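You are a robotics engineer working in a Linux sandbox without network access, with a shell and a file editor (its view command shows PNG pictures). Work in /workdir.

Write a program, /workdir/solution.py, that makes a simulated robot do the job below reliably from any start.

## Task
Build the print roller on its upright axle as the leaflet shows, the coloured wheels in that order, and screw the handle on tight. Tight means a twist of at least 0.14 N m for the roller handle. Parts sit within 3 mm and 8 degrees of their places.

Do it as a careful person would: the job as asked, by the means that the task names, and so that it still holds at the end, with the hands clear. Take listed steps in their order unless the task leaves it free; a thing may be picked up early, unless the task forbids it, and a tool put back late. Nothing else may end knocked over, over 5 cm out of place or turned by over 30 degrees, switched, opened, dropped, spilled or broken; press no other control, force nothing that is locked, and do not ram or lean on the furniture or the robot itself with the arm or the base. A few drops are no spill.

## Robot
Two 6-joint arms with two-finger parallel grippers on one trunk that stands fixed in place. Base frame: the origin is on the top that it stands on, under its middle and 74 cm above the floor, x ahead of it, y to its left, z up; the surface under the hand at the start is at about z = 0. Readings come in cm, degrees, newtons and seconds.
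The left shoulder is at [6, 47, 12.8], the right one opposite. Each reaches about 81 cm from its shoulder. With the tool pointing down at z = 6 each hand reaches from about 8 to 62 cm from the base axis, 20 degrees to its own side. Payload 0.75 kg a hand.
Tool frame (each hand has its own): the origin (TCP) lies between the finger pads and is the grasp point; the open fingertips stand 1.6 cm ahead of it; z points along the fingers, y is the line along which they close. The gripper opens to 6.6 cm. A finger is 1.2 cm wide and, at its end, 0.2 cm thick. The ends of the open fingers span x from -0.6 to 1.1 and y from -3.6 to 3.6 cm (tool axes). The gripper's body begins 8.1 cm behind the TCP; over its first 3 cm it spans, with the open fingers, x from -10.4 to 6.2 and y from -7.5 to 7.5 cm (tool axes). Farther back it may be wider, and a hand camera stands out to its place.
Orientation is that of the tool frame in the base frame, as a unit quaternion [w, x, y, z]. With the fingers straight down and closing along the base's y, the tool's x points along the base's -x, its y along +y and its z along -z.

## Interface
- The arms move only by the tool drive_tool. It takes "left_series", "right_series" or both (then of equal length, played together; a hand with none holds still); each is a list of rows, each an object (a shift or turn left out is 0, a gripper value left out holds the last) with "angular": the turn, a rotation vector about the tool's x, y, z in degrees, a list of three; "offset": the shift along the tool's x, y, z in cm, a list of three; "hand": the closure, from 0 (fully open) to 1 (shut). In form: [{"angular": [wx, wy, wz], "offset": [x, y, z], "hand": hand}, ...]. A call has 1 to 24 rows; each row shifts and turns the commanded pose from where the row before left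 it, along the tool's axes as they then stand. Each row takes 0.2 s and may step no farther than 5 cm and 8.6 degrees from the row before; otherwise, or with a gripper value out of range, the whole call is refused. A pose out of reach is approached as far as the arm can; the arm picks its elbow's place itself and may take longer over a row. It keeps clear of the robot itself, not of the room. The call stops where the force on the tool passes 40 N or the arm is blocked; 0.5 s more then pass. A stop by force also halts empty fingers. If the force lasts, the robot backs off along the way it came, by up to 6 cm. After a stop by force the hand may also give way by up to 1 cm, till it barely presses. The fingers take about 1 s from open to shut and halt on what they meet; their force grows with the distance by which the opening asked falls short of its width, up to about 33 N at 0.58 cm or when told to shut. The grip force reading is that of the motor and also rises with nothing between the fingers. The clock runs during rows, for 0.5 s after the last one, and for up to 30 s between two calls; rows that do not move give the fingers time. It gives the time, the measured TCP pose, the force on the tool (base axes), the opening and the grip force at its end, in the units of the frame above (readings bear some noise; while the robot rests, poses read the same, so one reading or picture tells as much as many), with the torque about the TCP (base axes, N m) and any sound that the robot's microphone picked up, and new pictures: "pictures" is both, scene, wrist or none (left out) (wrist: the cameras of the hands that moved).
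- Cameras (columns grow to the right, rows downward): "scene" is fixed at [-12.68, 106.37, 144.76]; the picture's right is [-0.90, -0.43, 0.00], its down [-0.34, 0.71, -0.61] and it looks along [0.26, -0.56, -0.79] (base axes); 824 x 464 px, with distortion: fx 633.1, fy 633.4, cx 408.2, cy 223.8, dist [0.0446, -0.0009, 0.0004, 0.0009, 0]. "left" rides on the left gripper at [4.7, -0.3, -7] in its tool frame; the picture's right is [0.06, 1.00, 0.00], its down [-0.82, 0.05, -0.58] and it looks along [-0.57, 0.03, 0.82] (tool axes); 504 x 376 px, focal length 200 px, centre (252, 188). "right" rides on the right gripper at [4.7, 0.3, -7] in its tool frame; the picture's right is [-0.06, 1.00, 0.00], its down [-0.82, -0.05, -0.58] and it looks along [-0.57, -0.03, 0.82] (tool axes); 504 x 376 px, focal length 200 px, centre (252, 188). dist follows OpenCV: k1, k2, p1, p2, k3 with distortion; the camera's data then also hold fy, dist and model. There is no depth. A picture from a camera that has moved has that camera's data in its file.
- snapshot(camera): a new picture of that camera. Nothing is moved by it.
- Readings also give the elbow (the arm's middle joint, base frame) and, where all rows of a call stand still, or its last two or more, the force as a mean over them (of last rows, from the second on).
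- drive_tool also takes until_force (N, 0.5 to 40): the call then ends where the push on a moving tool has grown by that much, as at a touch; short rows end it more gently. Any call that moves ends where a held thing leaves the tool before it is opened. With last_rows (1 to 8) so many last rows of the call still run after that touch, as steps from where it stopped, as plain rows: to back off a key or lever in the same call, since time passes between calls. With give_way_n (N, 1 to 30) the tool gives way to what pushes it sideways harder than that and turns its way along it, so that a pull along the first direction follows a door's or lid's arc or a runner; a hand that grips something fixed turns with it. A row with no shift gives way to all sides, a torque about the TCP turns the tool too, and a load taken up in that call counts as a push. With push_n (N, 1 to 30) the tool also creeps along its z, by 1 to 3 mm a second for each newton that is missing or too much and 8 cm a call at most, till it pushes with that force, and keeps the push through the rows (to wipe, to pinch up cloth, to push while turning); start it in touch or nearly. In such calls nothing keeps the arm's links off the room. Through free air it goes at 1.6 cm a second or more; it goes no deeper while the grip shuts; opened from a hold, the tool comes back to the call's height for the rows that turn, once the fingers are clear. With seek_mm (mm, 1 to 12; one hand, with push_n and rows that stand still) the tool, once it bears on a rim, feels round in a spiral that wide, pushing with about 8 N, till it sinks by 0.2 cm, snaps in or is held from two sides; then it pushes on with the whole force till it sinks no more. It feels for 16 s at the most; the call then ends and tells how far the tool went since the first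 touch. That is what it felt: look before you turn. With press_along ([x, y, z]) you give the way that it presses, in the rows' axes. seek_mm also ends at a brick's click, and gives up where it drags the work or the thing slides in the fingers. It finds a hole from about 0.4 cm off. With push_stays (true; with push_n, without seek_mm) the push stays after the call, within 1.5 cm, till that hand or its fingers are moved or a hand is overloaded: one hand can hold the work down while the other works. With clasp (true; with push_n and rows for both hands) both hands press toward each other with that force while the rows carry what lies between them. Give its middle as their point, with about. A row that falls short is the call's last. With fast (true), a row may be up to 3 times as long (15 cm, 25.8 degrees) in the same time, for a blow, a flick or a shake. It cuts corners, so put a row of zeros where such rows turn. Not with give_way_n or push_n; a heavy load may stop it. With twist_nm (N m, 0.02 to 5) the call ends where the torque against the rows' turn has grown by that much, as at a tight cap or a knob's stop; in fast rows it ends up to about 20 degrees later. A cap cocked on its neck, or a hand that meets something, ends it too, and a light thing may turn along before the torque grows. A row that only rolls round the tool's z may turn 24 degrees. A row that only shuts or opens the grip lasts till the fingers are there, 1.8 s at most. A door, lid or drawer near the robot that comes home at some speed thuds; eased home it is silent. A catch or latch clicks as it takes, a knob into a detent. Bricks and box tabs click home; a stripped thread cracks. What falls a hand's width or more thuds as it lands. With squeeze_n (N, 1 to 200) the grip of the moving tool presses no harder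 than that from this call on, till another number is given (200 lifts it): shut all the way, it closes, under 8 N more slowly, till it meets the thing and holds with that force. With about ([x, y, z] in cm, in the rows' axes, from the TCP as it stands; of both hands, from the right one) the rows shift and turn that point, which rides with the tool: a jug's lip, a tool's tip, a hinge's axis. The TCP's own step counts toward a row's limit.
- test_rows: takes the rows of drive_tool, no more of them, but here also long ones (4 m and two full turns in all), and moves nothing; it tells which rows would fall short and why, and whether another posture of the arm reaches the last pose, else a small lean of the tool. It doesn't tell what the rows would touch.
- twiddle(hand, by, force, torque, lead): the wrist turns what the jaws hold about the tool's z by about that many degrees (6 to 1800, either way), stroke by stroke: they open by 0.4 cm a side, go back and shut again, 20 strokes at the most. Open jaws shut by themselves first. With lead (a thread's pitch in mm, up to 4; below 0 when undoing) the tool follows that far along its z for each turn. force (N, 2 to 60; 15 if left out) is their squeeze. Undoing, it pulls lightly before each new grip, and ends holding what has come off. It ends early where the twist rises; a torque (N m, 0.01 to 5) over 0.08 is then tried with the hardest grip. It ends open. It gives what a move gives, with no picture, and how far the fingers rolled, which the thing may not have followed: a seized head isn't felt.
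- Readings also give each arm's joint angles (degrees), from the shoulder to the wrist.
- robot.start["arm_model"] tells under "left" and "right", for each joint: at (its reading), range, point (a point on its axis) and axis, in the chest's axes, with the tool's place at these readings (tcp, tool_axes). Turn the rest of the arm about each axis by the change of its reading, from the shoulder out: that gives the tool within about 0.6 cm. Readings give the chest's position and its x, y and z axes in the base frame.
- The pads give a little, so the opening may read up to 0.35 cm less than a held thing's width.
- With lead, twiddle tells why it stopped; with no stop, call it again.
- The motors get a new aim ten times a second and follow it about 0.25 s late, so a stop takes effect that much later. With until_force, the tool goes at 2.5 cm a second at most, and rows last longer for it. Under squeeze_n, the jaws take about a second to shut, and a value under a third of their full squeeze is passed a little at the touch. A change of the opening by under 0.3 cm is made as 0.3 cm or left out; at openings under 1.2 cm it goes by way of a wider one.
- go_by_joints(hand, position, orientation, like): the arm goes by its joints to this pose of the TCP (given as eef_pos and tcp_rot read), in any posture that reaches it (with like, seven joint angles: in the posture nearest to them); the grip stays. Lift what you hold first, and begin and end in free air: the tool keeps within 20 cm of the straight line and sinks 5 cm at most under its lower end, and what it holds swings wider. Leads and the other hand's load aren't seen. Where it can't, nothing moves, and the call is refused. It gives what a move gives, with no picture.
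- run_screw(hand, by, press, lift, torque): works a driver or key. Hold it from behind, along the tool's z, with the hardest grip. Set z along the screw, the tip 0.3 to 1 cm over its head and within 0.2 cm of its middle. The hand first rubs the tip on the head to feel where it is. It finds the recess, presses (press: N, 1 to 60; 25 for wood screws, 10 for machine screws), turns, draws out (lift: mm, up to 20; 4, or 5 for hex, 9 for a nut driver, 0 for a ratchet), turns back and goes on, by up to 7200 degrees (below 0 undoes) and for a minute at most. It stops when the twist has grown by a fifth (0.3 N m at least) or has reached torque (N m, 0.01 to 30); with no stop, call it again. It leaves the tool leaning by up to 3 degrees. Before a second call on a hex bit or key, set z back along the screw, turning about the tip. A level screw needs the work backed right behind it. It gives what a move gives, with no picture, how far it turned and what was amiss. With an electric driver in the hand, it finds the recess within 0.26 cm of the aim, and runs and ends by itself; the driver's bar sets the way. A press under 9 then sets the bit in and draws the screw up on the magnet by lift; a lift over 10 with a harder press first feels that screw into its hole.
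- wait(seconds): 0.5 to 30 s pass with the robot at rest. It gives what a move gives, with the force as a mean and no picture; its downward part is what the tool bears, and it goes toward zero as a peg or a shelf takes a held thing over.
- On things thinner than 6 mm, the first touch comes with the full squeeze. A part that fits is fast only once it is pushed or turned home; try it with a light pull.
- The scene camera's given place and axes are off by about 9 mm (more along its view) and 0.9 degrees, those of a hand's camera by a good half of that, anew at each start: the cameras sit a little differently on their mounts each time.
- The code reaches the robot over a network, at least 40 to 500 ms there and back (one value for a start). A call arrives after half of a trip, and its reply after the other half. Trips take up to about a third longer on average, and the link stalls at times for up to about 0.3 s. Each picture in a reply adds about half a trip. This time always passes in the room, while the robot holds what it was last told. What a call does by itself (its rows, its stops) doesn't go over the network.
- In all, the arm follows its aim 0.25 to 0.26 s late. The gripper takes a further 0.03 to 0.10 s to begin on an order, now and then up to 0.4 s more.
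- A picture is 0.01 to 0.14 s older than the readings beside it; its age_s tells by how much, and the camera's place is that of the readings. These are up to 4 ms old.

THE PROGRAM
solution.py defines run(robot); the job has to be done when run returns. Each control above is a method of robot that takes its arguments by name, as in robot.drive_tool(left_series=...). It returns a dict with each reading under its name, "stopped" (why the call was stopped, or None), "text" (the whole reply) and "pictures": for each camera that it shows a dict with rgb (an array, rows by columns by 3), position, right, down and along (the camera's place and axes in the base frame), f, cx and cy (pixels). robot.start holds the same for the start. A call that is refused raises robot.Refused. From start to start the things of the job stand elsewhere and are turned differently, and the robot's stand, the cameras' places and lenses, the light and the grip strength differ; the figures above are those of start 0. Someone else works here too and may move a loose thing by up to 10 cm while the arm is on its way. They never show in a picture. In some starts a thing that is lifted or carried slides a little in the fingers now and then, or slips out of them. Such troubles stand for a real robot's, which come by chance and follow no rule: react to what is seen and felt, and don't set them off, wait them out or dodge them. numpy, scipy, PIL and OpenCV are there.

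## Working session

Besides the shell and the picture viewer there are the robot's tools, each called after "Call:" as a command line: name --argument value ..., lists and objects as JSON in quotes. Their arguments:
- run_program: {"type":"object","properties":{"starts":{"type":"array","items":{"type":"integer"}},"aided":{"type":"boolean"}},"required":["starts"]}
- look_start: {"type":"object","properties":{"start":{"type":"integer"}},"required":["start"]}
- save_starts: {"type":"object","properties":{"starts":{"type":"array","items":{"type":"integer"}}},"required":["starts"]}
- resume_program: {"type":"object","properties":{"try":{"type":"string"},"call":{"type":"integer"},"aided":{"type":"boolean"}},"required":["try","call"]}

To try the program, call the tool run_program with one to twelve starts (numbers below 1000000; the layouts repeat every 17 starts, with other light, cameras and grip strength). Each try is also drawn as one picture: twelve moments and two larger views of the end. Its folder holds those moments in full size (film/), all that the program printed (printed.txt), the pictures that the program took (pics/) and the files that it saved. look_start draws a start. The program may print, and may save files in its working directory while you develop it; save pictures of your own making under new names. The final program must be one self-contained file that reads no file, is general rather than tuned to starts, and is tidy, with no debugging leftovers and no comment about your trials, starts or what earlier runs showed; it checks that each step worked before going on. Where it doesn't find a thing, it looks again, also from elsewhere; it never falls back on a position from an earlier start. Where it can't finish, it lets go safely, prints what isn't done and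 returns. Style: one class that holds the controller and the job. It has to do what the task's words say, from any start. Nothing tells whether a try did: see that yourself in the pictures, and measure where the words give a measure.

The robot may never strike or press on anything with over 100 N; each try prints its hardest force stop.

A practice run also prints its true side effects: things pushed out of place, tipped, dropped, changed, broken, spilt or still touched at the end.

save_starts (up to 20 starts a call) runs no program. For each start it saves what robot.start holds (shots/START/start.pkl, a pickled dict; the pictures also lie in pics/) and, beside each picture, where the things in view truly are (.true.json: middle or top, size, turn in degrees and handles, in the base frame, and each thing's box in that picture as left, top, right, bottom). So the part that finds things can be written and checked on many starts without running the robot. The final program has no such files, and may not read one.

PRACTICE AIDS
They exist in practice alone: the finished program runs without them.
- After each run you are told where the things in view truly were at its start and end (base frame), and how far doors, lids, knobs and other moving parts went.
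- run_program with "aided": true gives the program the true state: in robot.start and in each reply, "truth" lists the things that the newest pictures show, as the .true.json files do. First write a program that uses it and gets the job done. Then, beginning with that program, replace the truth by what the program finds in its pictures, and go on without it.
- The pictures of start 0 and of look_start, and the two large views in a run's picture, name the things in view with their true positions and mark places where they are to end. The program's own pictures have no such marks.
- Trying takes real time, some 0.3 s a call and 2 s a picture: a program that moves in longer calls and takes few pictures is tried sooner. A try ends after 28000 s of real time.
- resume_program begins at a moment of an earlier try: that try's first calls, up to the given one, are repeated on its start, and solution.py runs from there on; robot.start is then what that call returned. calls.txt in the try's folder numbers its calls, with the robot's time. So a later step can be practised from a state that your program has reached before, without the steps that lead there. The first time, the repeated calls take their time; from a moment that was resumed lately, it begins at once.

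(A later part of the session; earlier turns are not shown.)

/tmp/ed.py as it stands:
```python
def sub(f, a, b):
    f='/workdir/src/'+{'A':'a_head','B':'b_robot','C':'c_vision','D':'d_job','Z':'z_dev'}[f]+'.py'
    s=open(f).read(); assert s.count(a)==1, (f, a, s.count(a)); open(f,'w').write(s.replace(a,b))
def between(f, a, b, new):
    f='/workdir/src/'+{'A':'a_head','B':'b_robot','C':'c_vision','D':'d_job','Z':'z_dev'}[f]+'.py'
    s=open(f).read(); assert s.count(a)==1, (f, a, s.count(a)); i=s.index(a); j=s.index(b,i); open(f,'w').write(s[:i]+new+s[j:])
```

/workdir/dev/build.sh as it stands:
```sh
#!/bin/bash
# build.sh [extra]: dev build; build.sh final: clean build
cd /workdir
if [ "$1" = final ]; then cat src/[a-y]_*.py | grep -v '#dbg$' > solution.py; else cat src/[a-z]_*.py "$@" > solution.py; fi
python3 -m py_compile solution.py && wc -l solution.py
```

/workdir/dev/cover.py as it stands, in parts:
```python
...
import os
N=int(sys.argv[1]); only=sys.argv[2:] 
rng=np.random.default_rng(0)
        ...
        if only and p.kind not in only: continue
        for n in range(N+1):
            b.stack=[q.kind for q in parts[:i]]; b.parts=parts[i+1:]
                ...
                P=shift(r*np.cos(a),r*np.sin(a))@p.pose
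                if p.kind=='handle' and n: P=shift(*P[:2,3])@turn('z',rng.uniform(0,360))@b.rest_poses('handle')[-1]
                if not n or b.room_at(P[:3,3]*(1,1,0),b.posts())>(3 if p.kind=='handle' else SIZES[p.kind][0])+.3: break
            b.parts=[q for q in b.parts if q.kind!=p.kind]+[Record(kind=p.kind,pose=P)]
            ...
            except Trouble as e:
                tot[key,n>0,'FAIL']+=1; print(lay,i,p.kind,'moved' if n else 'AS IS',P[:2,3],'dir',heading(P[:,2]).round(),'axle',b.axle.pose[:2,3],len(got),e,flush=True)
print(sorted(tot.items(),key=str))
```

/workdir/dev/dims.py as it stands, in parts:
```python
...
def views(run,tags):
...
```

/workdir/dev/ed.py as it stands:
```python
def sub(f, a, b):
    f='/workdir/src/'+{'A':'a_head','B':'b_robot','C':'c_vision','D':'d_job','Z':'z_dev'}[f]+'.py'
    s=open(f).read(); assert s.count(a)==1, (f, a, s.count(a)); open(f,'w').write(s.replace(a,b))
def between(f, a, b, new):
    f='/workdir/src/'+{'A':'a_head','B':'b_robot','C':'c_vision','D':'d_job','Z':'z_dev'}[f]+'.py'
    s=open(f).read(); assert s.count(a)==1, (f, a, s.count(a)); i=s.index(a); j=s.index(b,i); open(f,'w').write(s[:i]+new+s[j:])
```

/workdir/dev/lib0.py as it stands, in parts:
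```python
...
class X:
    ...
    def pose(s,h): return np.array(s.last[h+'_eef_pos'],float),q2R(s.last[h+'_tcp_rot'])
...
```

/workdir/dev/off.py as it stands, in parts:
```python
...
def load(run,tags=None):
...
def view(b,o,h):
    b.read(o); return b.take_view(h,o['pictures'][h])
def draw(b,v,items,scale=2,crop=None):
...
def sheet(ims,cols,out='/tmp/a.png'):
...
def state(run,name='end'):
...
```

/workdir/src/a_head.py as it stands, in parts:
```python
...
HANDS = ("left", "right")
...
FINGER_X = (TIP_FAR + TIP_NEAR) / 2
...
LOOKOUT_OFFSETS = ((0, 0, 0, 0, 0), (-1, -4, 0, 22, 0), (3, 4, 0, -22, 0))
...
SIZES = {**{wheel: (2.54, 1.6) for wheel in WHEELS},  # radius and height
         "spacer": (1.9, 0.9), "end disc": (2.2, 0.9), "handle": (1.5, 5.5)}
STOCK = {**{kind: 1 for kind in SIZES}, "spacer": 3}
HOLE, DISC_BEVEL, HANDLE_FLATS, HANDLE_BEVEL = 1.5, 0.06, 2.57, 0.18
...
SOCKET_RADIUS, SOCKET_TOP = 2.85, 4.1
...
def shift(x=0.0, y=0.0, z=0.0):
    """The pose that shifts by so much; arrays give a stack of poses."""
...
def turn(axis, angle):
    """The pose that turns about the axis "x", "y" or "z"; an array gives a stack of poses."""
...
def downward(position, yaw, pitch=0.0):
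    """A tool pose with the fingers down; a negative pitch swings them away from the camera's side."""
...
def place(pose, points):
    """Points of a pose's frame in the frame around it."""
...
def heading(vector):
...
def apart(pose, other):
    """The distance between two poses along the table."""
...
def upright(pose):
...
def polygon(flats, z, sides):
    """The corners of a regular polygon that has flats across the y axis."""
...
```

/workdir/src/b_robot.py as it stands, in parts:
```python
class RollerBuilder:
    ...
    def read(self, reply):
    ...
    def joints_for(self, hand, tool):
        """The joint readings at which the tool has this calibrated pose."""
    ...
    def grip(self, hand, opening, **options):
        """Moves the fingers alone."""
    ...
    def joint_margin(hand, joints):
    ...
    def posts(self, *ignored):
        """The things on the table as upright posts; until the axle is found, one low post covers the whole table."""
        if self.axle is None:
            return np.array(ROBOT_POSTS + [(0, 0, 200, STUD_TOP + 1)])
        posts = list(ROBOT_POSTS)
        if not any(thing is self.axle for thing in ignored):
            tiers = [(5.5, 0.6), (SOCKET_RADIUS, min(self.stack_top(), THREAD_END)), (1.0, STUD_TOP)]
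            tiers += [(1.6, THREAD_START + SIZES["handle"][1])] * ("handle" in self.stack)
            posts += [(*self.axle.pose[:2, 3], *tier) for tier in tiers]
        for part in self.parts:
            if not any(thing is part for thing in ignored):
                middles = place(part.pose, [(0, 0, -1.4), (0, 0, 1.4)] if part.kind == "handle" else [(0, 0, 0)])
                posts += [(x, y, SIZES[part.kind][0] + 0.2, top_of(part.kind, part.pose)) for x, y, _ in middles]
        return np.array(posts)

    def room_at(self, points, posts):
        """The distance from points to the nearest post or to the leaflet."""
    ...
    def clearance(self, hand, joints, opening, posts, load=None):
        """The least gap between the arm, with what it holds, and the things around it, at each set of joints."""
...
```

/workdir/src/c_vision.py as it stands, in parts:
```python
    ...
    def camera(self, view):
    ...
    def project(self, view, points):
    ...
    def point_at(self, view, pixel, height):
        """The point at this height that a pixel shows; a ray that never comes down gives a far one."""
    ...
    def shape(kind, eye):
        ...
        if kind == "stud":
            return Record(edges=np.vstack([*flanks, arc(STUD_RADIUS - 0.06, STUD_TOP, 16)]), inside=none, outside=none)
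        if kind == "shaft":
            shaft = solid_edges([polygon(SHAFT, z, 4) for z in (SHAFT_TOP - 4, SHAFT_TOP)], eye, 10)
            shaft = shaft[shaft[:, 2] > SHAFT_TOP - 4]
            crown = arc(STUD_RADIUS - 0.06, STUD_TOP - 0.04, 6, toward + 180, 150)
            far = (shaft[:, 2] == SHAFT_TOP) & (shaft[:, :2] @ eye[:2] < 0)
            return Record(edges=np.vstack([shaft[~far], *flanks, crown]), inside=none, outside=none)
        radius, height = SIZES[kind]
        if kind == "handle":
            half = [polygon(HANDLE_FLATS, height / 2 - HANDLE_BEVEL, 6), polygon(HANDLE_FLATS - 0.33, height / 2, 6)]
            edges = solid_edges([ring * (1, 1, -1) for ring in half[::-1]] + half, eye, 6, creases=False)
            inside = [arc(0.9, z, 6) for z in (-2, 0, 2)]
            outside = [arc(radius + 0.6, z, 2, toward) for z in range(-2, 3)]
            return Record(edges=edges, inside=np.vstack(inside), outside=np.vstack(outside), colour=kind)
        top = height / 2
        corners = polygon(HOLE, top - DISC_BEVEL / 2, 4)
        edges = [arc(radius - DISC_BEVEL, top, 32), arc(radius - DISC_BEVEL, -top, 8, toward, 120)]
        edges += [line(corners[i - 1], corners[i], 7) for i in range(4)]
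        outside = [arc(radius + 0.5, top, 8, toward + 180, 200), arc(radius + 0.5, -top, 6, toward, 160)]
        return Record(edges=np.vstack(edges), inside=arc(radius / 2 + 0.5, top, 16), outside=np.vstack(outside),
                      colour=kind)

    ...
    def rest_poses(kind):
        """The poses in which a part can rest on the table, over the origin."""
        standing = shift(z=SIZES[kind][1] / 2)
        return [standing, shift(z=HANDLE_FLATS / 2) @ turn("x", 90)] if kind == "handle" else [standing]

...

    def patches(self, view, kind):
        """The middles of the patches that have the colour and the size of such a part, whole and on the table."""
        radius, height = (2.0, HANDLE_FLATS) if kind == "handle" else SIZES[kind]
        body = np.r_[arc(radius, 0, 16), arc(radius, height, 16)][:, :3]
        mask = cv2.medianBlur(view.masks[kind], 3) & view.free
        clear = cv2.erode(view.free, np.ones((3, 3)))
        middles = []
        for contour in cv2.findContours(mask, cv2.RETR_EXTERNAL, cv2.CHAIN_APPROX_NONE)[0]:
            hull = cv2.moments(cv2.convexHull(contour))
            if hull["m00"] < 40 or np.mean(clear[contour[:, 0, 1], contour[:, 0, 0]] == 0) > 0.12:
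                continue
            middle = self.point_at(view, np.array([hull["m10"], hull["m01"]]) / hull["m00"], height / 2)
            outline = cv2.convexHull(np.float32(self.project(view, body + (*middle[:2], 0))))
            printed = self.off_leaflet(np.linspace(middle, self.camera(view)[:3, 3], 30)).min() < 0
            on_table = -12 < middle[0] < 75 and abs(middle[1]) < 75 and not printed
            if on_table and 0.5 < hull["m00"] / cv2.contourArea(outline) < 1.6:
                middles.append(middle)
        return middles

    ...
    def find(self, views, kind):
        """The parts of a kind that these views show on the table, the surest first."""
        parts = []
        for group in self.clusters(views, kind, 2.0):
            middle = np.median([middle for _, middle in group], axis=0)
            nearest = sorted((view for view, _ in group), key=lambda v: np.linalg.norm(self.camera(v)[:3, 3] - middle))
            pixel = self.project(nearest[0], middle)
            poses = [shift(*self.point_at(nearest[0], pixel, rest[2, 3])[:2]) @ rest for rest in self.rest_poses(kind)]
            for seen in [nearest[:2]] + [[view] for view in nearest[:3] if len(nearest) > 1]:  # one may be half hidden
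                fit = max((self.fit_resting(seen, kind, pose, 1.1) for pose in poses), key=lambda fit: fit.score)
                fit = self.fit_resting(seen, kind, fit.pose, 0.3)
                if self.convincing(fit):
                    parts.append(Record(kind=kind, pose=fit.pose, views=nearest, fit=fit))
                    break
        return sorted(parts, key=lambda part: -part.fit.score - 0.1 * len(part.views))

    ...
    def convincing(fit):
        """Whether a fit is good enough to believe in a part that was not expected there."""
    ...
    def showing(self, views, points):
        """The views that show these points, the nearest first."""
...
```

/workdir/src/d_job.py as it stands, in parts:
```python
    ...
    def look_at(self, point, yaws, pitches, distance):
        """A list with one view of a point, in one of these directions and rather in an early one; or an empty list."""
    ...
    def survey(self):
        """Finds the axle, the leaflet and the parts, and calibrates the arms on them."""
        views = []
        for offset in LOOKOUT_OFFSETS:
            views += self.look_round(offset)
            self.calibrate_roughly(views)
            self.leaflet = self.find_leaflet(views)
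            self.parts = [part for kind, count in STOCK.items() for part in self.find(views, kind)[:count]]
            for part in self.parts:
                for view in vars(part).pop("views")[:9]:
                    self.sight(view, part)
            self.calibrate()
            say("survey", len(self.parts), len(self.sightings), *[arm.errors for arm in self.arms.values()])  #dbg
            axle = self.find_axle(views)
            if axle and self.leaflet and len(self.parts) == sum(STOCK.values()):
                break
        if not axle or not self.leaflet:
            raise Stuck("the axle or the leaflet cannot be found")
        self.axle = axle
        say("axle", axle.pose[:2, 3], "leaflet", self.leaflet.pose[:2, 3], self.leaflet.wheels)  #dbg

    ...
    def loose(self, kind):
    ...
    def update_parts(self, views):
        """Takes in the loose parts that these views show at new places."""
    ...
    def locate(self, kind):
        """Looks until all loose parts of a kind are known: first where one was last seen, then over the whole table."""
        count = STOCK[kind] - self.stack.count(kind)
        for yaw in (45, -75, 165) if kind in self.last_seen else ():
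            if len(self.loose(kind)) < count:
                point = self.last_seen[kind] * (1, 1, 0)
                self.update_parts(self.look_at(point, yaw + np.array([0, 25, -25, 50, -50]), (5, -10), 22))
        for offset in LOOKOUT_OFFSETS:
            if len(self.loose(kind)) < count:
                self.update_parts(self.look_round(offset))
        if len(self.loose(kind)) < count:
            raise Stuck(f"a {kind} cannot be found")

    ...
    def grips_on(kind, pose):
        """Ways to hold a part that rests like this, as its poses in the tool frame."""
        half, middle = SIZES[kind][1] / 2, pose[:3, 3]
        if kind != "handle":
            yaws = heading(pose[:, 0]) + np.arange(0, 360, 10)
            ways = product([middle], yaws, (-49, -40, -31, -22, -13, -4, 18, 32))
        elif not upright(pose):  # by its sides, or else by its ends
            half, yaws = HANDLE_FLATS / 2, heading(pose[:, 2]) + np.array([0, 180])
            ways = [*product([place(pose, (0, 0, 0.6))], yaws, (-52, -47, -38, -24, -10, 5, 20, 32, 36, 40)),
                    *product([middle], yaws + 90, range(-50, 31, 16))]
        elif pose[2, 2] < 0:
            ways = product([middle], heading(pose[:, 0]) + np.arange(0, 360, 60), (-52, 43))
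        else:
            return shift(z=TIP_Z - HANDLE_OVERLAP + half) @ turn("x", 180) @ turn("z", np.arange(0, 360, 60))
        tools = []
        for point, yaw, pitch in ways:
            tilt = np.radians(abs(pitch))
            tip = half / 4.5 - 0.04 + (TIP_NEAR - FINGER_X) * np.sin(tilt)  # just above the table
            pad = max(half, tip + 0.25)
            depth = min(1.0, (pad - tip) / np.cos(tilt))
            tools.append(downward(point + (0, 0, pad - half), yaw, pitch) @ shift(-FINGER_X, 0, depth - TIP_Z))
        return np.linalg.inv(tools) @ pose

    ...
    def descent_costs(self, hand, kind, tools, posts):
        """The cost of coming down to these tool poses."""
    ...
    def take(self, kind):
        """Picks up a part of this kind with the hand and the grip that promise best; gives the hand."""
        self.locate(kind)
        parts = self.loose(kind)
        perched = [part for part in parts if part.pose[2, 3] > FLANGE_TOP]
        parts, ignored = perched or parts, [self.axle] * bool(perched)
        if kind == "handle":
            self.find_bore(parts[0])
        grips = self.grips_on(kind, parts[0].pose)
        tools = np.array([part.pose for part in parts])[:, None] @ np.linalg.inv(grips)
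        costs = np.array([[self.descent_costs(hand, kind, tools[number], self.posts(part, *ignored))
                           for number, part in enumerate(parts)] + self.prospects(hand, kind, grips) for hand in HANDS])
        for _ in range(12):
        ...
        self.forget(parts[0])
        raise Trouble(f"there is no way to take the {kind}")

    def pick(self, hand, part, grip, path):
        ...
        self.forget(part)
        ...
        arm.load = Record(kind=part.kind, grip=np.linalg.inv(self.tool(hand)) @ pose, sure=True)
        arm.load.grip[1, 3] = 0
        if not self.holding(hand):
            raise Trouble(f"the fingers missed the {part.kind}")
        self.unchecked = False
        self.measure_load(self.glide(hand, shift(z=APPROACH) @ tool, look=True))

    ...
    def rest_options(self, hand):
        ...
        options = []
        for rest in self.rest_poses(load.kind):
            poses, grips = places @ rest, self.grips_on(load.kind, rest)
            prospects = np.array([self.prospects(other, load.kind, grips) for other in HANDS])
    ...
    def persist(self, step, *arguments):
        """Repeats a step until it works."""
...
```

View /tmp/a.png

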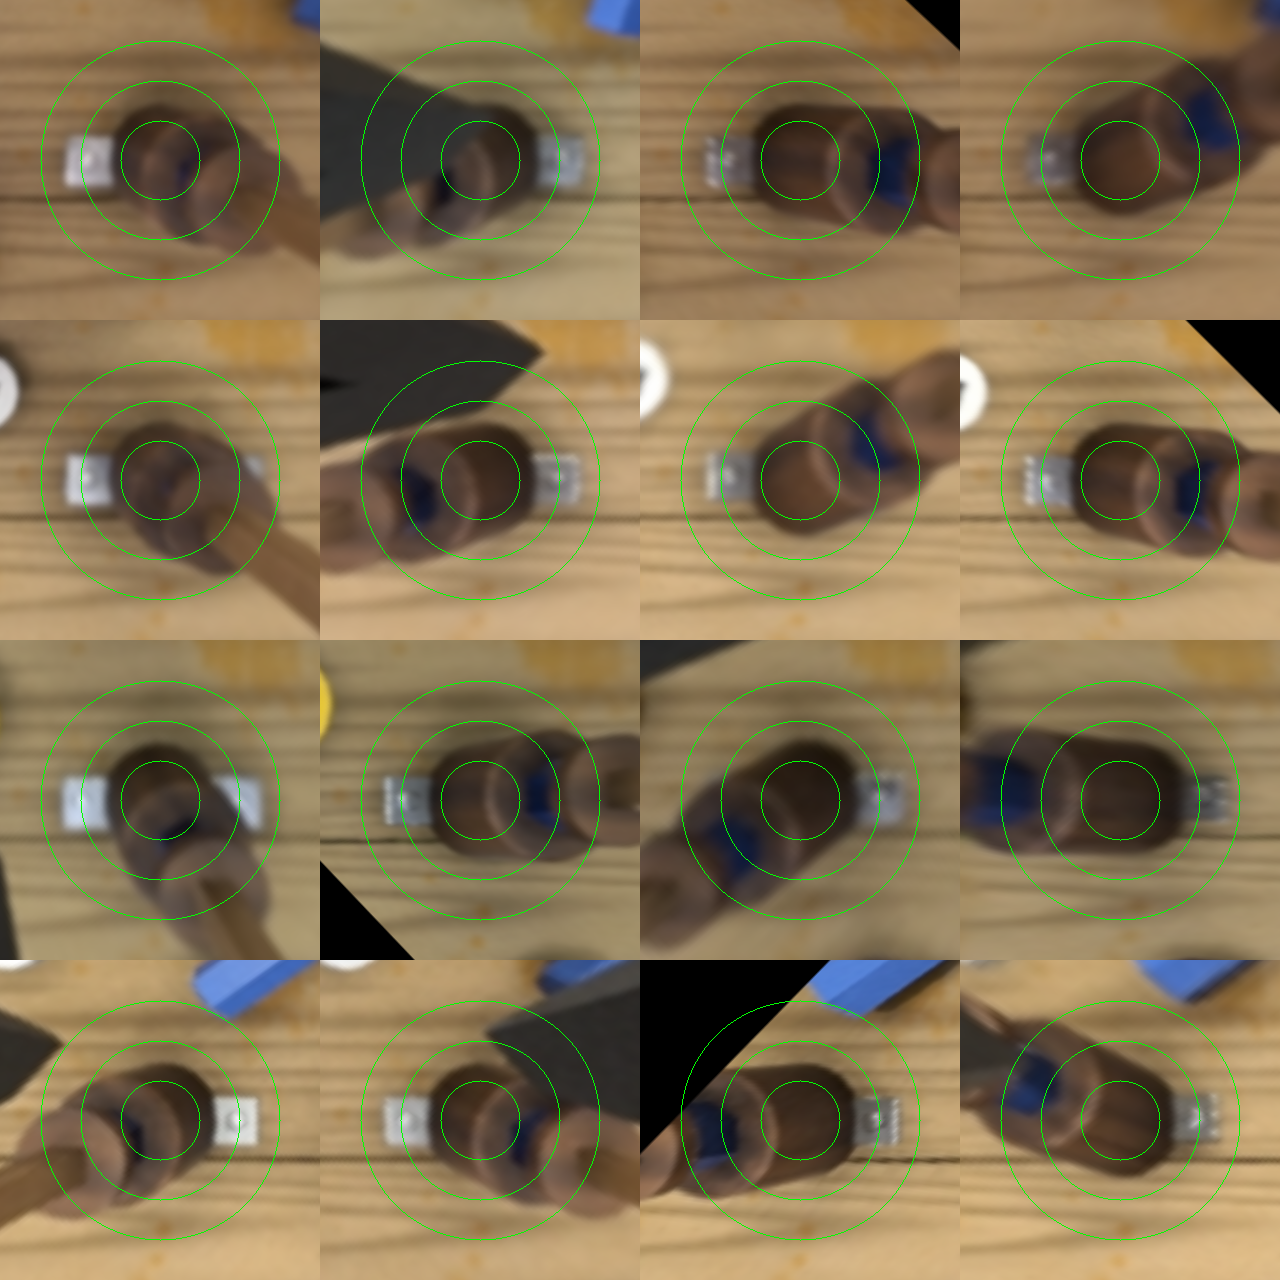

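```bash
cd /workdir; cat > /tmp/t7.py <<'EOF'
import sys; sys.path.insert(0,'/workdir/dev')
from off import *
b,L=state('026_start2')
print(b.stack,[(p.kind,p.pose[:2,3]) for p in b.parts],b.axle.pose[:2,3])
P=shift(27.78,13.23,.45); kind='spacer'
grips=b.grips_on(kind,P); tools=P@np.linalg.inv(grips)
posts=b.posts()
for name,ps in(('all',posts),('no plate',posts[posts[:,2]!=5.5])):
  for hand in HANDS:
    c=b.descent_costs(hand,kind,tools,ps); j=b.joints_for(hand,tools); m=b.joint_margin(hand,j); g=b.clearance(hand,j,5.5,ps)
    print(name,hand,np.isfinite(c).sum(),(m>0).sum(),(g>.15).sum(),((m>0)&(g>.15)).sum())
    for i in np.argsort(-np.minimum(m/5,g))[:5]: print('   ',j[i],round(m[i],1),round(g[i],2),round(c[i],2),'pitch',round(np.degrees(np.arcsin(tools[i][2,0]))))
EOF
python3 /tmp/t7.py; cat dev/cover2.py | head -40
```

```text
['yellow wheel', 'spacer', 'green wheel', 'spacer', 'red wheel'] [('purple wheel', array([28.63, 27.41])), ('end disc', array([33.61, -8.18])), ('handle', array([42.23,  9.59]))] [30.88  8.  ]
all left 0 243 9 0
    [ -54.59   10.53  122.53  -10.29   28.55 -154.64] 13.4 -0.05 inf pitch 18
    [-63.94   7.95 132.5   51.3   14.77 110.79] 0.8 -0.16 inf pitch 32
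    [-60.64  10.81 122.09  11.43  29.57 152.17] 14.9 -0.18 inf pitch 18
    [ -65.63    8.03  136.77   94.73   15.24 -113.52] 1.2 -0.19 inf pitch -40
    [-48.63   8.56 131.56 -55.41  18.22 -97.27] 4.2 -0.23 inf pitch 32
all right 0 53 1 0
    [ 78.11  63.9   28.4  -29.02  78.68  67.37] -2.6 -0.47 inf pitch -31
    [  78.79   62.48   32.12  -30.41   76.76 -110.58] -3.3 -0.49 inf pitch 32
    [  77.92   55.31   46.3   -29.87   65.26 -116.67] -2.4 -0.81 inf pitch 32
    [ 79.61  53.42  52.77 -40.52  60.15  72.27] -4.1 -0.56 inf pitch -40
    [ 77.28  56.36  43.33 -28.23  67.    61.21] -1.8 -0.87 inf pitch -31
no plate left 25 243 39 25
    [-45.62  10.24 128.94 -55.22  25.63 -86.7 ] 11.6 1.87 0.47 pitch 32
    [-67.25   9.39 130.28  53.51  22.14  97.63] 8.1 1.97 0.58 pitch 32
    [-43.    10.72 132.42 -78.33  27.23 117.61] 13.2 1.39 1.01 pitch -40
    [-43.29  12.36 125.56 -52.64  32.9  -78.97] 18.9 1.39 0.6 pitch 32
    [-40.33  13.17 128.36 -69.48  35.1  119.01] 21.1 1.19 0.96 pitch -40
no plate right 0 53 8 0
    [ 78.11  63.9   28.4  -29.02  78.68  67.37] -2.6 -0.13 inf pitch -31
    [  78.79   62.48   32.12  -30.41   76.76 -110.58] -3.3 -0.07 inf pitch 32
    [  77.92   55.31   46.3   -29.87   65.26 -116.67] -2.4 -0.81 inf pitch 32
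    [ 79.61  53.42  52.77 -40.52  60.15  72.27] -4.1 -0.56 inf pitch -40
    [ 77.28  56.36  43.33 -28.23  67.    61.21] -1.8 -0.87 inf pitch -31
"""which extra grips widen the reach (no routes)"""
import sys,json; sys.path.insert(0,'/workdir/dev')
from off import *
rng=np.random.default_rng(0)
def mk(kind,pose,ways,half,middle,roll=0):
    tools=[]
    for yaw,pitch in ways:
        tilt=np.radians(abs(pitch)); tip=half/4.5+(TIP_NEAR-FINGER_X)*np.sin(tilt); pad=max(half,tip+.25); depth=min(1.,(pad-tip)/np.cos(tilt))
        tools.append(downward(middle+(0,0,pad-half),yaw,pitch)@turn('x',roll)@shift(-FINGER_X,0,depth-TIP_Z))
    return np.array(tools)
res={'d':[], 'h':[]}
for lay in range(17):
    start=pickle.load(open(f'/workdir/shots/{lay}/start.pkl','rb'))
    T=json.load(open(f'/workdir/shots/{lay}/pics/000_scene.true.json'))['things']
    b=RollerBuilder(Record(start=start)); parts=[]
    for t in T:
        k=NAMES.get(t['name'],t['name']); P=shift(*t['centre'][:2])@turn('z',t['yaw'])
        if k=='roller axle': b.axle=Record(pose=P)
        elif k=='leaflet': b.leaflet=Record(pose=P@shift(y=-9.7))
        else: parts.append(Record(kind=k,pose=P@turn('z',90)@b.rest_poses(k)[-1]))
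    for i,p in enumerate(parts):
        b.stack=[q.kind for q in parts[:i]]; b.parts=parts[i+1:]; posts=b.posts()
        for n in range(60 if p.kind=='handle' else 12):
            for _ in range(99):
                r,a=rng.uniform(5,10),rng.uniform(0,6.283)
                P=shift(*p.pose[:2,3]+r*np.array([np.cos(a),np.sin(a)]))@turn('z',rng.uniform(0,360))@b.rest_poses(p.kind)[-1]
                if b.room_at(P[:3,3]*(1,1,0),posts)>(3 if p.kind=='handle' else SIZES[p.kind][0])+.3: break
            ok=lambda tools,op=None:any(np.isfinite(np.max([b.strain(h,shift(z=z)@tools,op or b.opening_for(p.kind),posts) for z in (0,3,6)],0)).any() for h in HANDS)
            base=ok(P@np.linalg.inv(b.grips_on(p.kind,P)))
            if p.kind!='handle':
                row=[base]+[base or ok(mk(p.kind,P,product(range(0,360,10),ps),SIZES[p.kind][1]/2,P[:3,3])) for ps in ([-49],[-49,-58],[10,22],[10,22,34],[-49,10,22,34])]
                res['d'].append(row)
            else:
                y=heading(P[:,2])
                row=[base,base or ok(mk('handle',P,product(y+np.array([0,180]),range(-58,45,6)),1.3,P[:3,3])),
                  base or ok(mk('handle',P,product(y+np.array([0,180,12,-12,168,192]),range(-58,45,6)),1.3,P[:3,3])),
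                  base or ok(mk('handle',P,product(y+np.array([90,270]),range(-50,41,10)),1.3,P[:3,3]),6.6),
                  base or any(ok(mk('handle',P,product(y+np.array([0,180]),range(-50,41,10)),1.3,P[:3,3]+(0,0,.3),r)) for r in (-12,12)),
                  base or any(ok(mk('handle',P,product(y+np.array([0,180]),range(-50,41,10)),1.3,P[:3,3]+(0,0,.3),r)) for r in (-28,28))]
                res['h'].append(row)
```

```bash
cd /workdir; python3 - <<'EOF'
import sys; sys.path.insert(0,'dev')
from ed import *
sub('B','tiers = [(5.5, 0.6), (SOCKET_RADIUS,','tiers = [(SOCKET_RADIUS,')
s=open('dev/cover.py').read()
s=s.replace("N=int(sys.argv[1]); only=sys.argv[2:] ","N=int(sys.argv[1]); only=sys.argv[2:]; NEAR=os.environ.get('NEAR'); REST=os.environ.get('REST')")
s=s.replace("for lay in range(17):","for lay in range(17)[int(os.environ.get('A',0))::int(os.environ.get('B',1))]:")
s=s.replace("                if p.kind=='handle' and n: P=","                if NEAR: r=rng.uniform(4,10); P=shift(*b.axle.pose[:2,3]+r*np.array([np.cos(a),np.sin(a)]))@turn('z',rng.uniform(0,360))@b.rest_poses(p.kind)[0]\n                if p.kind=='handle' and n: P=")
s=s.replace("for n in range(N+1):","for n in range(bool(NEAR),N*(4 if p.kind=='handle' else 1)+1):")
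s=s.replace("if not n or b.room_at(P[:3,3]*(1,1,0),b.posts())>(3 if p.kind=='handle' else SIZES[p.kind][0])+.3: break",
"if not n or (b.room_at(place(P,[(0,0,-1.6),(0,0,1.6)] if p.kind=='handle' else [(0,0,0)])*(1,1,0),b.posts())>SIZES[p.kind][0]).all(): break")
s=s.replace("'axle',b.axle.pose[:2,3],","'axle',b.axle.pose[:2,3],'r %.1f'%apart(P,b.axle.pose),")
s=s.replace("b.parts=parts[i+1:]\n","b.parts=parts[i+1:]\n            for h in HANDS: b.arms[h].tried=[]\n")
open('dev/cover.py','w').write(s)
EOF
export OMP_NUM_THREADS=1; time (NEAR=1 A=0 B=2 python3 dev/cover.py 3 > /tmp/o0 2>&1 & NEAR=1 A=1 B=2 python3 dev/cover.py 3 > /tmp/o1 2>&1; wait); cat /tmp/o0 /tmp/o1 | sed 's/there is//; s/moved//' | cut -c1-200
```

```text
6 8 handle  [38.35 -1.29] dir -174.0 axle [31. -2.] r 7.4 0  no way to take the handle
6 8 handle  [25.51 -3.75] dir -74.0 axle [31. -2.] r 5.8 0  no way to take the handle
6 8 handle  [31.48 -7.44] dir 147.0 axle [31. -2.] r 5.5 0  no way to take the handle
8 8 handle  [18.37  2.1 ] dir 92.0 axle [26.  3.] r 7.7 0  no way to take the handle
8 8 handle  [19.29 -1.3 ] dir -50.0 axle [26.  3.] r 8.0 0  no way to take the handle
8 8 handle  [19.03  2.52] dir -153.0 axle [26.  3.] r 7.0 0  no way to take the handle
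8 8 handle  [17.6  2. ] dir -12.0 axle [26.  3.] r 8.5 0  no way to take the handle
14 8 handle  [37.02 -1.06] dir 21.0 axle [31. -2.] r 6.1 0  no way to take the handle
14 8 handle  [37.68 -1.62] dir -92.0 axle [31. -2.] r 6.7 0  no way to take the handle
16 7 handle  [30.23 13.94] dir -55.0 axle [31.  8.] r 6.0 0  no way to take the handle
16 7 handle  [24.81 10.29] dir -12.0 axle [31.  8.] r 6.6 0  no way to take the handle
16 7 handle  [31.01  1.67] dir 159.0 axle [31.  8.] r 6.3 0  no way to take the handle
[(('disc', True, 1), 211), (('disc', True, 2), 2), (('handle', True, 'FAIL'), 12), (('handle', True, 2), 34), (('handle', True, 3), 62)]
3 8 handle  [20.09  4.51] dir -64.0 axle [26.  8.] r 6.9 0  no way to take the handle
3 8 handle  [21.49  5.52] dir -51.0 axle [26.  8.] r 5.1 0  no way to take the handle
3 8 handle  [20.73 12.29] dir 155.0 axle [26.  8.] r 6.8 0  no way to take the handle
5 0 yellow wheel  [15.43  9.32] dir 0.0 axle [21.  8.] r 5.7 0  no way to take the yellow wheel
5 1 spacer  [16.11  6.38] dir 0.0 axle [21.  8.] r 5.2 0  no way to take the spacer
5 8 handle  [18.12  1.06] dir 151.0 axle [21.  8.] r 7.5 0  no way to take the handle
5 8 handle  [16.53  3.61] dir -7.0 axle [21.  8.] r 6.3 0  no way to take the handle
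7 5 spacer  [33.73  9.03] dir 0.0 axle [31. 13.] r 4.8 0  no way to take the spacer
7 8 handle  [25.42 16.58] dir -141.0 axle [31. 13.] r 6.6 0  no way to take the handle
9 8 handle  [25.31 12.39] dir -162.0 axle [26.  8.] r 4.4 0  no way to take the handle
9 8 handle  [21.87 14.09] dir 113.0 axle [26.  8.] r 7.4 0  no way to take the handle
11 8 handle  [18.23 -8.46] dir 16.0 axle [26. -7.] r 7.9 0  no way to take the handle
11 8 handle  [20.7  -3.95] dir -96.0 axle [26. -7.] r 6.1 0  no way to take the handle
13 8 handle  [23.09  6.35] dir 25.0 axle [31.  8.] r 8.1 0  no way to take the handle
13 8 handle  [37.54  7.86] dir 13.0 axle [31.  8.] r 6.5 0  no way to take the handle
15 8 handle  [36.95  4.27] dir 79.0 axle [31.  3.] r 6.1 0  no way to take the handle
15 8 handle  [36.14 -0.36] dir 173.0 axle [31.  3.] r 6.1 0  no way to take the handle
[(('disc', True, 'FAIL'), 3), (('disc', True, 1), 186), (('disc', True, 2), 3), (('handle', True, 'FAIL'), 14), (('handle', True, 2), 35), (('handle', True, 3), 47)]
real	3m39.594s
user	6m12.975s
sys	0m6.870s
```

```bash
cd /workdir; cp -r src /tmp/src_before_edge; python3 - <<'EOF'
import sys; sys.path.insert(0,'dev')
from ed import *
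sub('C','''        top = height / 2
        corners = polygon(HOLE, top - DISC_BEVEL / 2, 4)
''','''        top = np.copysign(height / 2, eye[2])
        corners = polygon(HOLE, top * (1 - DISC_BEVEL / height), 4)
''')
between('C','''        standing = shift(z=SIZES[kind][1] / 2)
''','''    def patches''','''        radius, height = SIZES[kind]
        middle, rolls = (HANDLE_FLATS / 2, (0,)) if kind == "handle" else (radius, (0, 22, 45, 68))
        return [shift(z=height / 2)] + [shift(z=middle) @ turn("x", 90) @ turn("z", roll) for roll in rolls]

    def fit_resting(self, views, kind, pose, looseness):
        """Fits a part that can only turn and shift on the table."""
        return self.fit(views, kind, pose, looseness * np.array([0, 0, 40, 0.4, 0.4, 0]), axes=shift(*pose[:3, 3]))

''')
between('C','''            pixel = self.project(nearest[0], middle)
''','''                fit = self.fit_resting(seen, kind, fit.pose, 0.3)''','''            pixel = self.project(nearest[0], middle)
            facing = turn("z", heading(self.camera(nearest[0])[:3, 3] - middle) + 90)
            poses = [shift(*self.point_at(nearest[0], pixel, rest[2, 3])[:2]) @ facing @ rest
                     for rest in self.rest_poses(kind)]
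            for seen in [nearest[:2]] + [[view] for view in nearest[:3] if len(nearest) > 1]:  # one may be half hidden
                fit = max((self.fit_resting(seen, kind, pose, 1.1) for pose in poses),
                          key=lambda fit: fit.score + 0.06 * upright(fit.pose))
''')
sub('D','''        if kind != "handle":
            yaws = heading(pose[:, 0]) + np.arange(0, 360, 10)
            ways = product([middle], yaws, (-49, -40, -31, -22, -13, -4, 18, 32))
''','''        if kind != "handle" and upright(pose):
            yaws = heading(pose[:, 0]) + np.arange(0, 360, 10)
            ways = product([middle], yaws, (-49, -40, -31, -22, -13, -4, 18, 32))
        elif kind != "handle":  # on its edge
            ways = product([middle], heading(pose[:, 2]) + np.array([0, 180, 12, 192, -12, 168]), (-52, -40, -28, -16))
''')
sub('D','''        arm.load.grip[1, 3] = 0
''','''        arm.load.grip[1, 3] = 0
        if part.kind != "handle" and arm.load.grip[2, 2] > 0:  # either face of a disc may be its top
            arm.load.grip = arm.load.grip @ turn("x", 180)
''')
sub('D','''        for rest in self.rest_poses(load.kind):
            poses, grips''','''        for rest in self.rest_poses(load.kind)[:2 if load.kind == "handle" else 1]:
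            poses, grips''')
EOF
grep -n -e TROUBLE -e "new place" -e TAKE -e "ON AXLE" runs/026_start3/out.txt | tail -8 | cut -c1-150; tail -3 runs/026_start3/out.txt | cut -c1-200; cat dev/resume.py; ls runs/026_start3/*.pkl
```

```text
87:[118] TROUBLE DROP spacer [25.71  8.18 23.62] axle 0.35 True
88:[118] TROUBLE dropped
90:[122] ON AXLE spacer 0.49 0.39 1.0 [  0.     0.   -44.05   0.06   0.03  10.27]
92:[125] new place spacer [28.47 35.54  0.45] 0.83 0.94
93:[126] TAKE spacer [26.39 28.57  0.45] left cost 0.01 joints [-41.02   0.33 134.5   -1.76  44.64  70.58] pitch -4.0
104:[135] TROUBLE DROP spacer [25.72  8.19 23.66] axle 0.36 True
105:[135] TROUBLE dropped
107:[140] ON AXLE spacer 0.43 0.3 1.0 [  0.     0.   -53.35   0.    -0.06   9.23]
[259]    follow right 71 t 707.0 miss [ 0.03  0.31 -0.2  -0.04  0.06 -0.05] xyz [ 0.11  0.03 -0.06] F [2.7, 1.7, 1.6] w 6.6 course [0 0 1 0 0 1]
[263]    follow right 32 t 720.4 miss [-0.03  0.03  0.04  0.02  0.11 -0.15] xyz [-0.04 -0.01 -0.04] F [2.7, 0.5, 2.7] w 6.6 course [0 0 1 0 0 0]
[263] cpu 39.68
"""resume.py RUN STATE jobfile: builds a dev solution that restores the state and runs job(b) of jobfile"""
import sys,base64,pickle,subprocess
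run,name,job=sys.argv[1:4]
raw=open(f'/workdir/runs/{run}/state_{name}.pkl','rb').read()
n=pickle.loads(raw)['n']
open('/tmp/extra.py','w').write(open(job).read().replace('def job(b)','def _job(b)')+f'''
def _init(b, robot):
    import base64
    b.robot = robot; b.random = np.random.default_rng(1); b.sightings = []; b.last_seen = {{}}
    s = pickle.loads(base64.b64decode({base64.b64encode(raw)!r}))
    _count[1] = s.pop('n')
    vars(b).update(s)
RollerBuilder.__init__ = _init
job = _job
''')
subprocess.run(['/workdir/dev/build.sh','/tmp/extra.py']); print('resume at call',n)
runs/026_start3/log.pkl
runs/026_start3/state_axle.pkl
runs/026_start3/state_end.pkl
```

```bash
cd /workdir; python3 - <<'EOF'
import sys; sys.path.insert(0,'dev')
from ed import *
sub('C','facing = turn("z", heading(self.camera(nearest[0])[:3, 3] - middle) + 90)','facing = turn("z", heading(self.camera(nearest[0])[:3, 3] - middle) + 45)')
EOF
cat > /tmp/t8.py <<'EOF'
import sys; sys.path.insert(0,'/workdir/dev')
from off import *
b,L=state('026_start3'); print(b.stack,[(p.kind,p.pose[:2,3]) for p in b.parts],b.last_seen)
V=[view(b,o,list(o['pictures'])[0]) for o in L[1:] if o['n']>138 and o.get('pictures')][:19]
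P=np.array([[28.6,13.3,1.9]]); ims=[]
for v in V:
    if b.showing([v],P):
        f=[p for p in b.find([v],'spacer') if np.linalg.norm(p.pose[:2,3]-P[0,:2])<6]
        print(len(ims),b.patches(v,'spacer'),[(p.pose[:3,3],p.pose[:3,2],round(p.fit.edges,2),round(p.fit.colour,2)) for p in f])
        ims.append(draw(b,v,[('spacer',f[0].pose if f else shift(*P[0]))],3,200))
print([(p.pose[:3,3],p.pose[:3,2],round(p.fit.edges,2),round(p.fit.colour,2),len(p.views)) for p in b.find(V,'spacer')])
sheet(ims,6)
EOF
python3 /tmp/t8.py | sed 's/np.float64//g; s/array//g'
```

```text
['yellow wheel'] [('green wheel', ([ 4.89, 31.16])), ('red wheel', ([22.81, -4.64])), ('purple wheel', ([32.43, 16.18])), ('spacer', ([40.77, 14.93])), ('end disc', ([37.7 ,  5.86])), ('handle', ([ 24.66, -26.57])), ('spacer', ([28.47, 35.54]))] {'yellow wheel': ([25.92,  8.41,  9.37]), 'spacer': ([25.72,  8.16, 23.68])}
0 [([41.03, 14.95,  0.45]), ([27.84, 12.46,  0.45])] [(([28.52, 13.3 ,  1.9 ]), ([0.13, 0.99, 0.  ]), (0.71), (0.76))]
1 [([28.54, 35.9 ,  0.45]), ([36.56, 34.46,  0.45]), ([40.96, 15.11,  0.45])] []
2 [([ 33.59, -20.21,   0.45]), ([28.43, 12.46,  0.45])] [(([28.55, 13.13,  1.9 ]), ([0.15, 0.99, 0.  ]), (0.69), (0.86))]
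3 [([-1.13, 15.17,  0.45]), ([40.84, 15.11,  0.45])] []
4 [([40.88, 14.77,  0.45]), ([28.48, 35.59,  0.45]), ([27.79, 11.88,  0.45])] [(([28.58, 13.28,  1.9 ]), ([0.15, 0.99, 0.  ]), (0.68), (0.78))]
5 [([40.95, 14.88,  0.45]), ([27.79, 12.06,  0.45])] []
6 [([27.45, 11.77,  0.45]), ([40.79, 14.81,  0.45])] [(([28.06, 11.94,  0.45]), ([0., 0., 1.]), (0.6), (0.74))]
7 [([27.28, 12.38,  0.45]), ([40.87, 14.92,  0.45])] []
8 [([27.68, 11.92,  0.45]), ([28.48, 35.68,  0.45])] [(([28.28, 12.31,  0.45]), ([0., 0., 1.]), (0.59), (0.73))]
9 [([40.83, 15.46,  0.45])] []
[(([40.76, 14.97,  0.45]), ([0., 0., 1.]), (0.84), (0.94), 10), (([28.52, 35.65,  0.45]), ([0., 0., 1.]), (0.87), (0.94), 5), (([28.57, 13.21,  1.9 ]), ([0.16, 0.99, 0.  ]), (0.66), (0.76), 7), (([12.37, 36.14,  1.9 ]), ([-0.53, -0.85,  0.  ]), (0.7), (0.83), 1), (([ 1.61, 14.72,  1.9 ]), ([ 0.45, -0.89,  0.  ]), (0.7), (0.75), 1), (([35.77, 31.75,  1.9 ]), ([-0.94, -0.34,  0.  ]), (0.61), (0.89), 1)]
```

View /tmp/a.png

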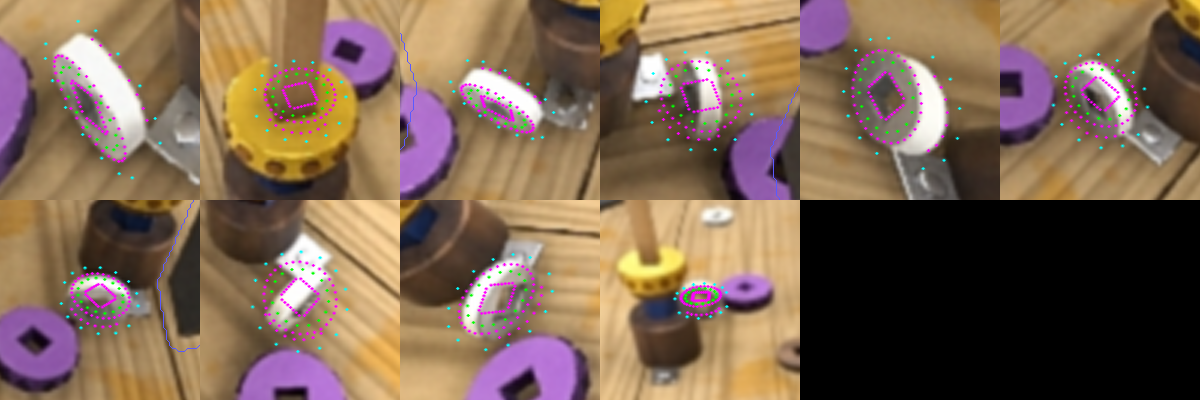

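```bash
cd /workdir; cat >> /tmp/t8.py <<'EOF'
ims=[draw(b,p.views[0],[('spacer',p.pose)],3,300) for p in b.find(V,'spacer') if len(p.views)==1]
sheet(ims,6)
EOF
python3 /tmp/t8.py >/dev/null
```

```text
(no output)
```

View /tmp/a.png

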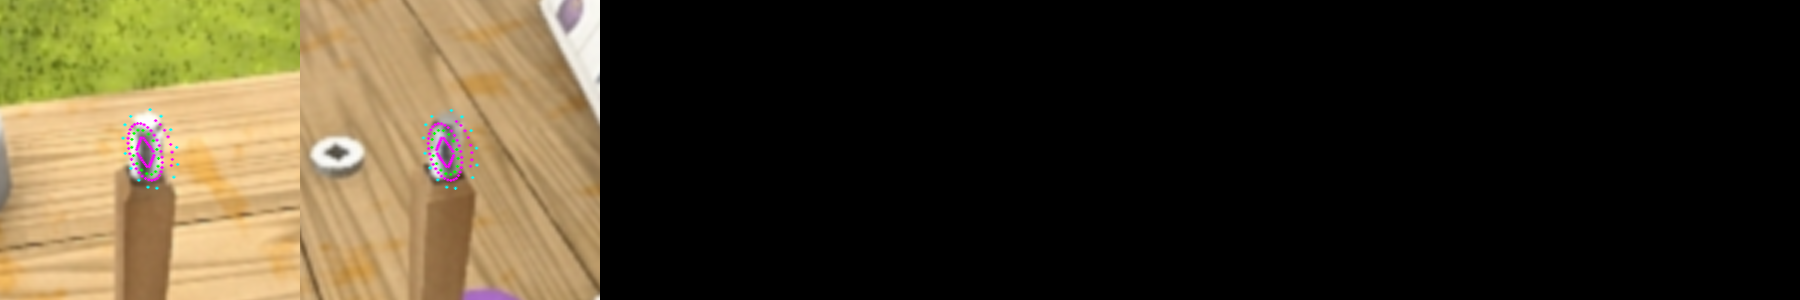

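```bash
cd /workdir; python3 - <<'EOF'
import sys; sys.path.insert(0,'dev')
from ed import *
sub('C','''                if self.convincing(fit):
                    parts.append''','''                on_edge = kind != "handle" and not upright(fit.pose)  # in one view, the stud looks much like that
                if self.convincing(fit) and len(seen) > on_edge:
                    parts.append''')
between('D','''        count = STOCK[kind] - self.stack.count(kind)
        for yaw''','''        for offset in LOOKOUT_OFFSETS:
            if len''','''        count, views = STOCK[kind] - self.stack.count(kind), []
        for yaw in (45, -75, 165) if kind in self.last_seen else ():
            if len(self.loose(kind)) < count:
                point = self.last_seen[kind] * (1, 1, 0)
                views += self.look_at(point, yaw + np.array([0, 25, -25, 50, -50]), (5, -10), 22)
                self.update_parts(views)
''')
EOF
cat > /tmp/job.py <<'EOF'

def job(b):
    b.last_seen['spacer'] = np.array([26., 8, 0])
    b.locate('spacer')
    say('PARTS', [(p.kind, p.pose[:3, 3]) for p in b.loose('spacer')])
    keep = [p for p in b.loose('spacer') if upright(p.pose)]
    for p in keep: p.kind = 'red wheel'
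    STOCK['spacer'] = 1; STOCK['red wheel'] = 3
    b.persist(b.add_disc, 'spacer')
    b.persist(b.withdraw)
EOF
python3 dev/resume.py 026_start3 end /tmp/job.py
```

```text
1576 solution.py
resume at call 263
```

Call:
resume_program --try "026_start3" --call 263

```text
start 3: the program ran to its end; ended at 956 s after 91 calls; force stops 0; side effects: none; picture: runs/030_start3/film.png
truly, at the start (base frame, cm): dot print wheel middle [11.1, 11.4, 0.8], turned 85.0 degrees; spacer middle [36.6, 27.4, 0.5], turned -165.0 degrees; leaf print wheel middle [4.8, 31.2, 0.8], turned -138.0 degrees; spacer middle [26.4, 28.6, 0.5], turned 43.0 degrees; bar print wheel middle [22.8, -4.6, 0.8], turned -6.0 degrees; spacer middle [40.8, 15.0, 0.5], turned -156.0 degrees; diamond print wheel middle [32.5, 16.2, 0.8], turned -45.0 degrees; end disc middle [37.7, 5.9, 0.5], turned 10.0 degrees; roller handle middle [24.6, -26.5, 1.3], turned 0.0 degrees; roller axle middle [26.0, 8.0, 9.6], turned -90.0 degrees; leaflet middle [58.3, 31.1, 13.3], turned -100.0 degrees
truly, at the end (base frame, cm): dot print wheel middle [26.0, 8.0, 7.9], turned 179.0 degrees; spacer middle [28.5, 35.7, 0.5], turned 124.0 degrees; leaf print wheel middle [4.8, 31.2, 0.8], turned -138.0 degrees; spacer middle [28.6, 13.3, 1.9], turned -8.0 degrees; bar print wheel middle [22.8, -4.6, 0.8], turned -6.0 degrees; spacer middle [40.8, 15.0, 0.5], turned -156.0 degrees; diamond print wheel middle [32.6, 16.2, 0.8], turned -44.0 degrees; end disc middle [37.7, 5.9, 0.5], turned 10.0 degrees; roller handle middle [24.6, -26.5, 1.3], turned 0.0 degrees; roller axle middle [26.0, 8.0, 9.6], turned -90.0 degrees; leaflet middle [58.3, 31.1, 13.3], turned -100.0 degrees
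t):
  File "solution.py", line 1553, in run
    job(b)
    ~~~^^^
  File "solution.py", line 1566, in _job
    b.persist(b.add_disc, 'spacer')
    ~~~~~~~~~^^^^^^^^^^^^^^^^^^^^^^
  File "solution.py", line 1483, in persist
    raise Stuck(reason)
<run_path>.Stuck: there is no way to take the spacer
```

```bash
cd /workdir; grep -e PARTS -e TROUBLE -e "new place" -e TEST runs/030_start3/out.txt | head -5 | cut -c1-250; cat > /tmp/t7.py <<'EOF'
import sys; sys.path.insert(0,'/workdir/dev')
from off import *
b,L=state('026_start3')
P=shift(28.57,13.25,1.9)@turn('z',heading((.16,.99))+90)@turn('x',90); kind='spacer'
posts=b.posts(); y0=heading(P[:,2])
for hand in HANDS:
  for dy in (0,12,-12,24,-24,180,192,168,204,156,90,270):
    ps=np.arange(-60,50,10)
    tools=np.array([downward(P[:3,3],y0+dy,p)@shift(-FINGER_X,0,-.6) for p in ps])
    c=b.descent_costs(hand,kind,tools,posts); j=b.joints_for(hand,tools); m=b.joint_margin(hand,j); g=b.clearance(hand,j,5.5,posts)
    if (m>0).any(): print(hand,dy,' '.join('%d:%s'%(p,'%.1f'%cc if np.isfinite(cc) else 'J'*int(mm<=0)+'G'*int(gg<.15)+'.') for p,cc,mm,gg in zip(ps,c,m,g)))
EOF
python3 /tmp/t7.py
```

```text
[308] new place spacer [27.91 11.86  0.45] 0.65 0.87
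[308] PARTS [('spacer', array([40.77, 14.93,  0.45])), ('spacer', array([28.47, 35.54,  0.45])), ('spacer', array([27.91, 11.86,  0.45]))]
[311] new place spacer [40.64 14.93  0.45] 0.82 0.94
[311] TROUBLE there is no way to take the spacer
[318] new place spacer [40.81 14.96  0.45] 0.85 0.94
left 0 -60:JG. -50:G. -40:G. -30:G. -20:G. -10:G. 0:G. 10:G. 20:G. 30:G. 40:G.
left 12 -60:JG. -50:G. -40:G. -30:G. -20:G. -10:G. 0:G. 10:G. 20:G. 30:G. 40:G.
left -12 -60:G. -50:G. -40:G. -30:G. -20:G. -10:G. 0:G. 10:1.3 20:0.9 30:1.1 40:1.4
left 24 -60:JG. -50:JG. -40:G. -30:G. -20:G. -10:G. 0:G. 10:G. 20:G. 30:G. 40:G.
left -24 -60:JG. -50:G. -40:G. -30:G. -20:G. -10:G. 0:G. 10:G. 20:0.4 30:0.6 40:0.8
left 180 -60:G. -50:G. -40:G. -30:G. -20:G. -10:G. 0:G. 10:G. 20:G. 30:G. 40:G.
left 192 -60:G. -50:G. -40:G. -30:G. -20:G. -10:G. 0:G. 10:G. 20:G. 30:G. 40:G.
left 168 -60:G. -50:1.6 -40:1.3 -30:1.0 -20:G. -10:G. 0:G. 10:G. 20:G. 30:G. 40:G.
left 204 -60:JG. -50:G. -40:G. -30:G. -20:G. -10:G. 0:G. 10:G. 20:G. 30:G. 40:G.
left 156 -60:1.7 -50:1.2 -40:0.8 -30:1.1 -20:G. -10:G. 0:G. 10:G. 20:G. 30:G. 40:G.
left 90 -60:G. -50:G. -40:G. -30:G. -20:G. -10:G. 0:G. 10:G. 20:G. 30:G. 40:G.
left 270 -60:JG. -50:JG. -40:G. -30:G. -20:G. -10:G. 0:G. 10:G. 20:G. 30:G. 40:G.
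right 0 -60:JG. -50:G. -40:G. -30:G. -20:G. -10:JG. 0:JG. 10:JG. 20:JG. 30:JG. 40:JG.
right 12 -60:G. -50:G. -40:G. -30:G. -20:G. -10:JG. 0:JG. 10:JG. 20:JG. 30:JG. 40:JG.
right -12 -60:JG. -50:JG. -40:G. -30:G. -20:G. -10:JG. 0:JG. 10:JG. 20:JG. 30:JG. 40:JG.
right 24 -60:G. -50:G. -40:G. -30:G. -20:G. -10:JG. 0:JG. 10:JG. 20:JG. 30:JG. 40:JG.
right -24 -60:G. -50:G. -40:G. -30:G. -20:G. -10:JG. 0:JG. 10:JG. 20:JG. 30:JG. 40:JG.
right 180 -60:JG. -50:JG. -40:JG. -30:JG. -20:JG. -10:JG. 0:JG. 10:JG. 20:G. 30:G. 40:G.
right 192 -60:JG. -50:JG. -40:JG. -30:JG. -20:JG. -10:JG. 0:JG. 10:JG. 20:G. 30:G. 40:G.
right 204 -60:JG. -50:JG. -40:JG. -30:JG. -20:JG. -10:JG. 0:JG. 10:JG. 20:G. 30:G. 40:G.
right 156 -60:JG. -50:JG. -40:JG. -30:JG. -20:JG. -10:JG. 0:JG. 10:JG. 20:G. 30:G. 40:G.
```

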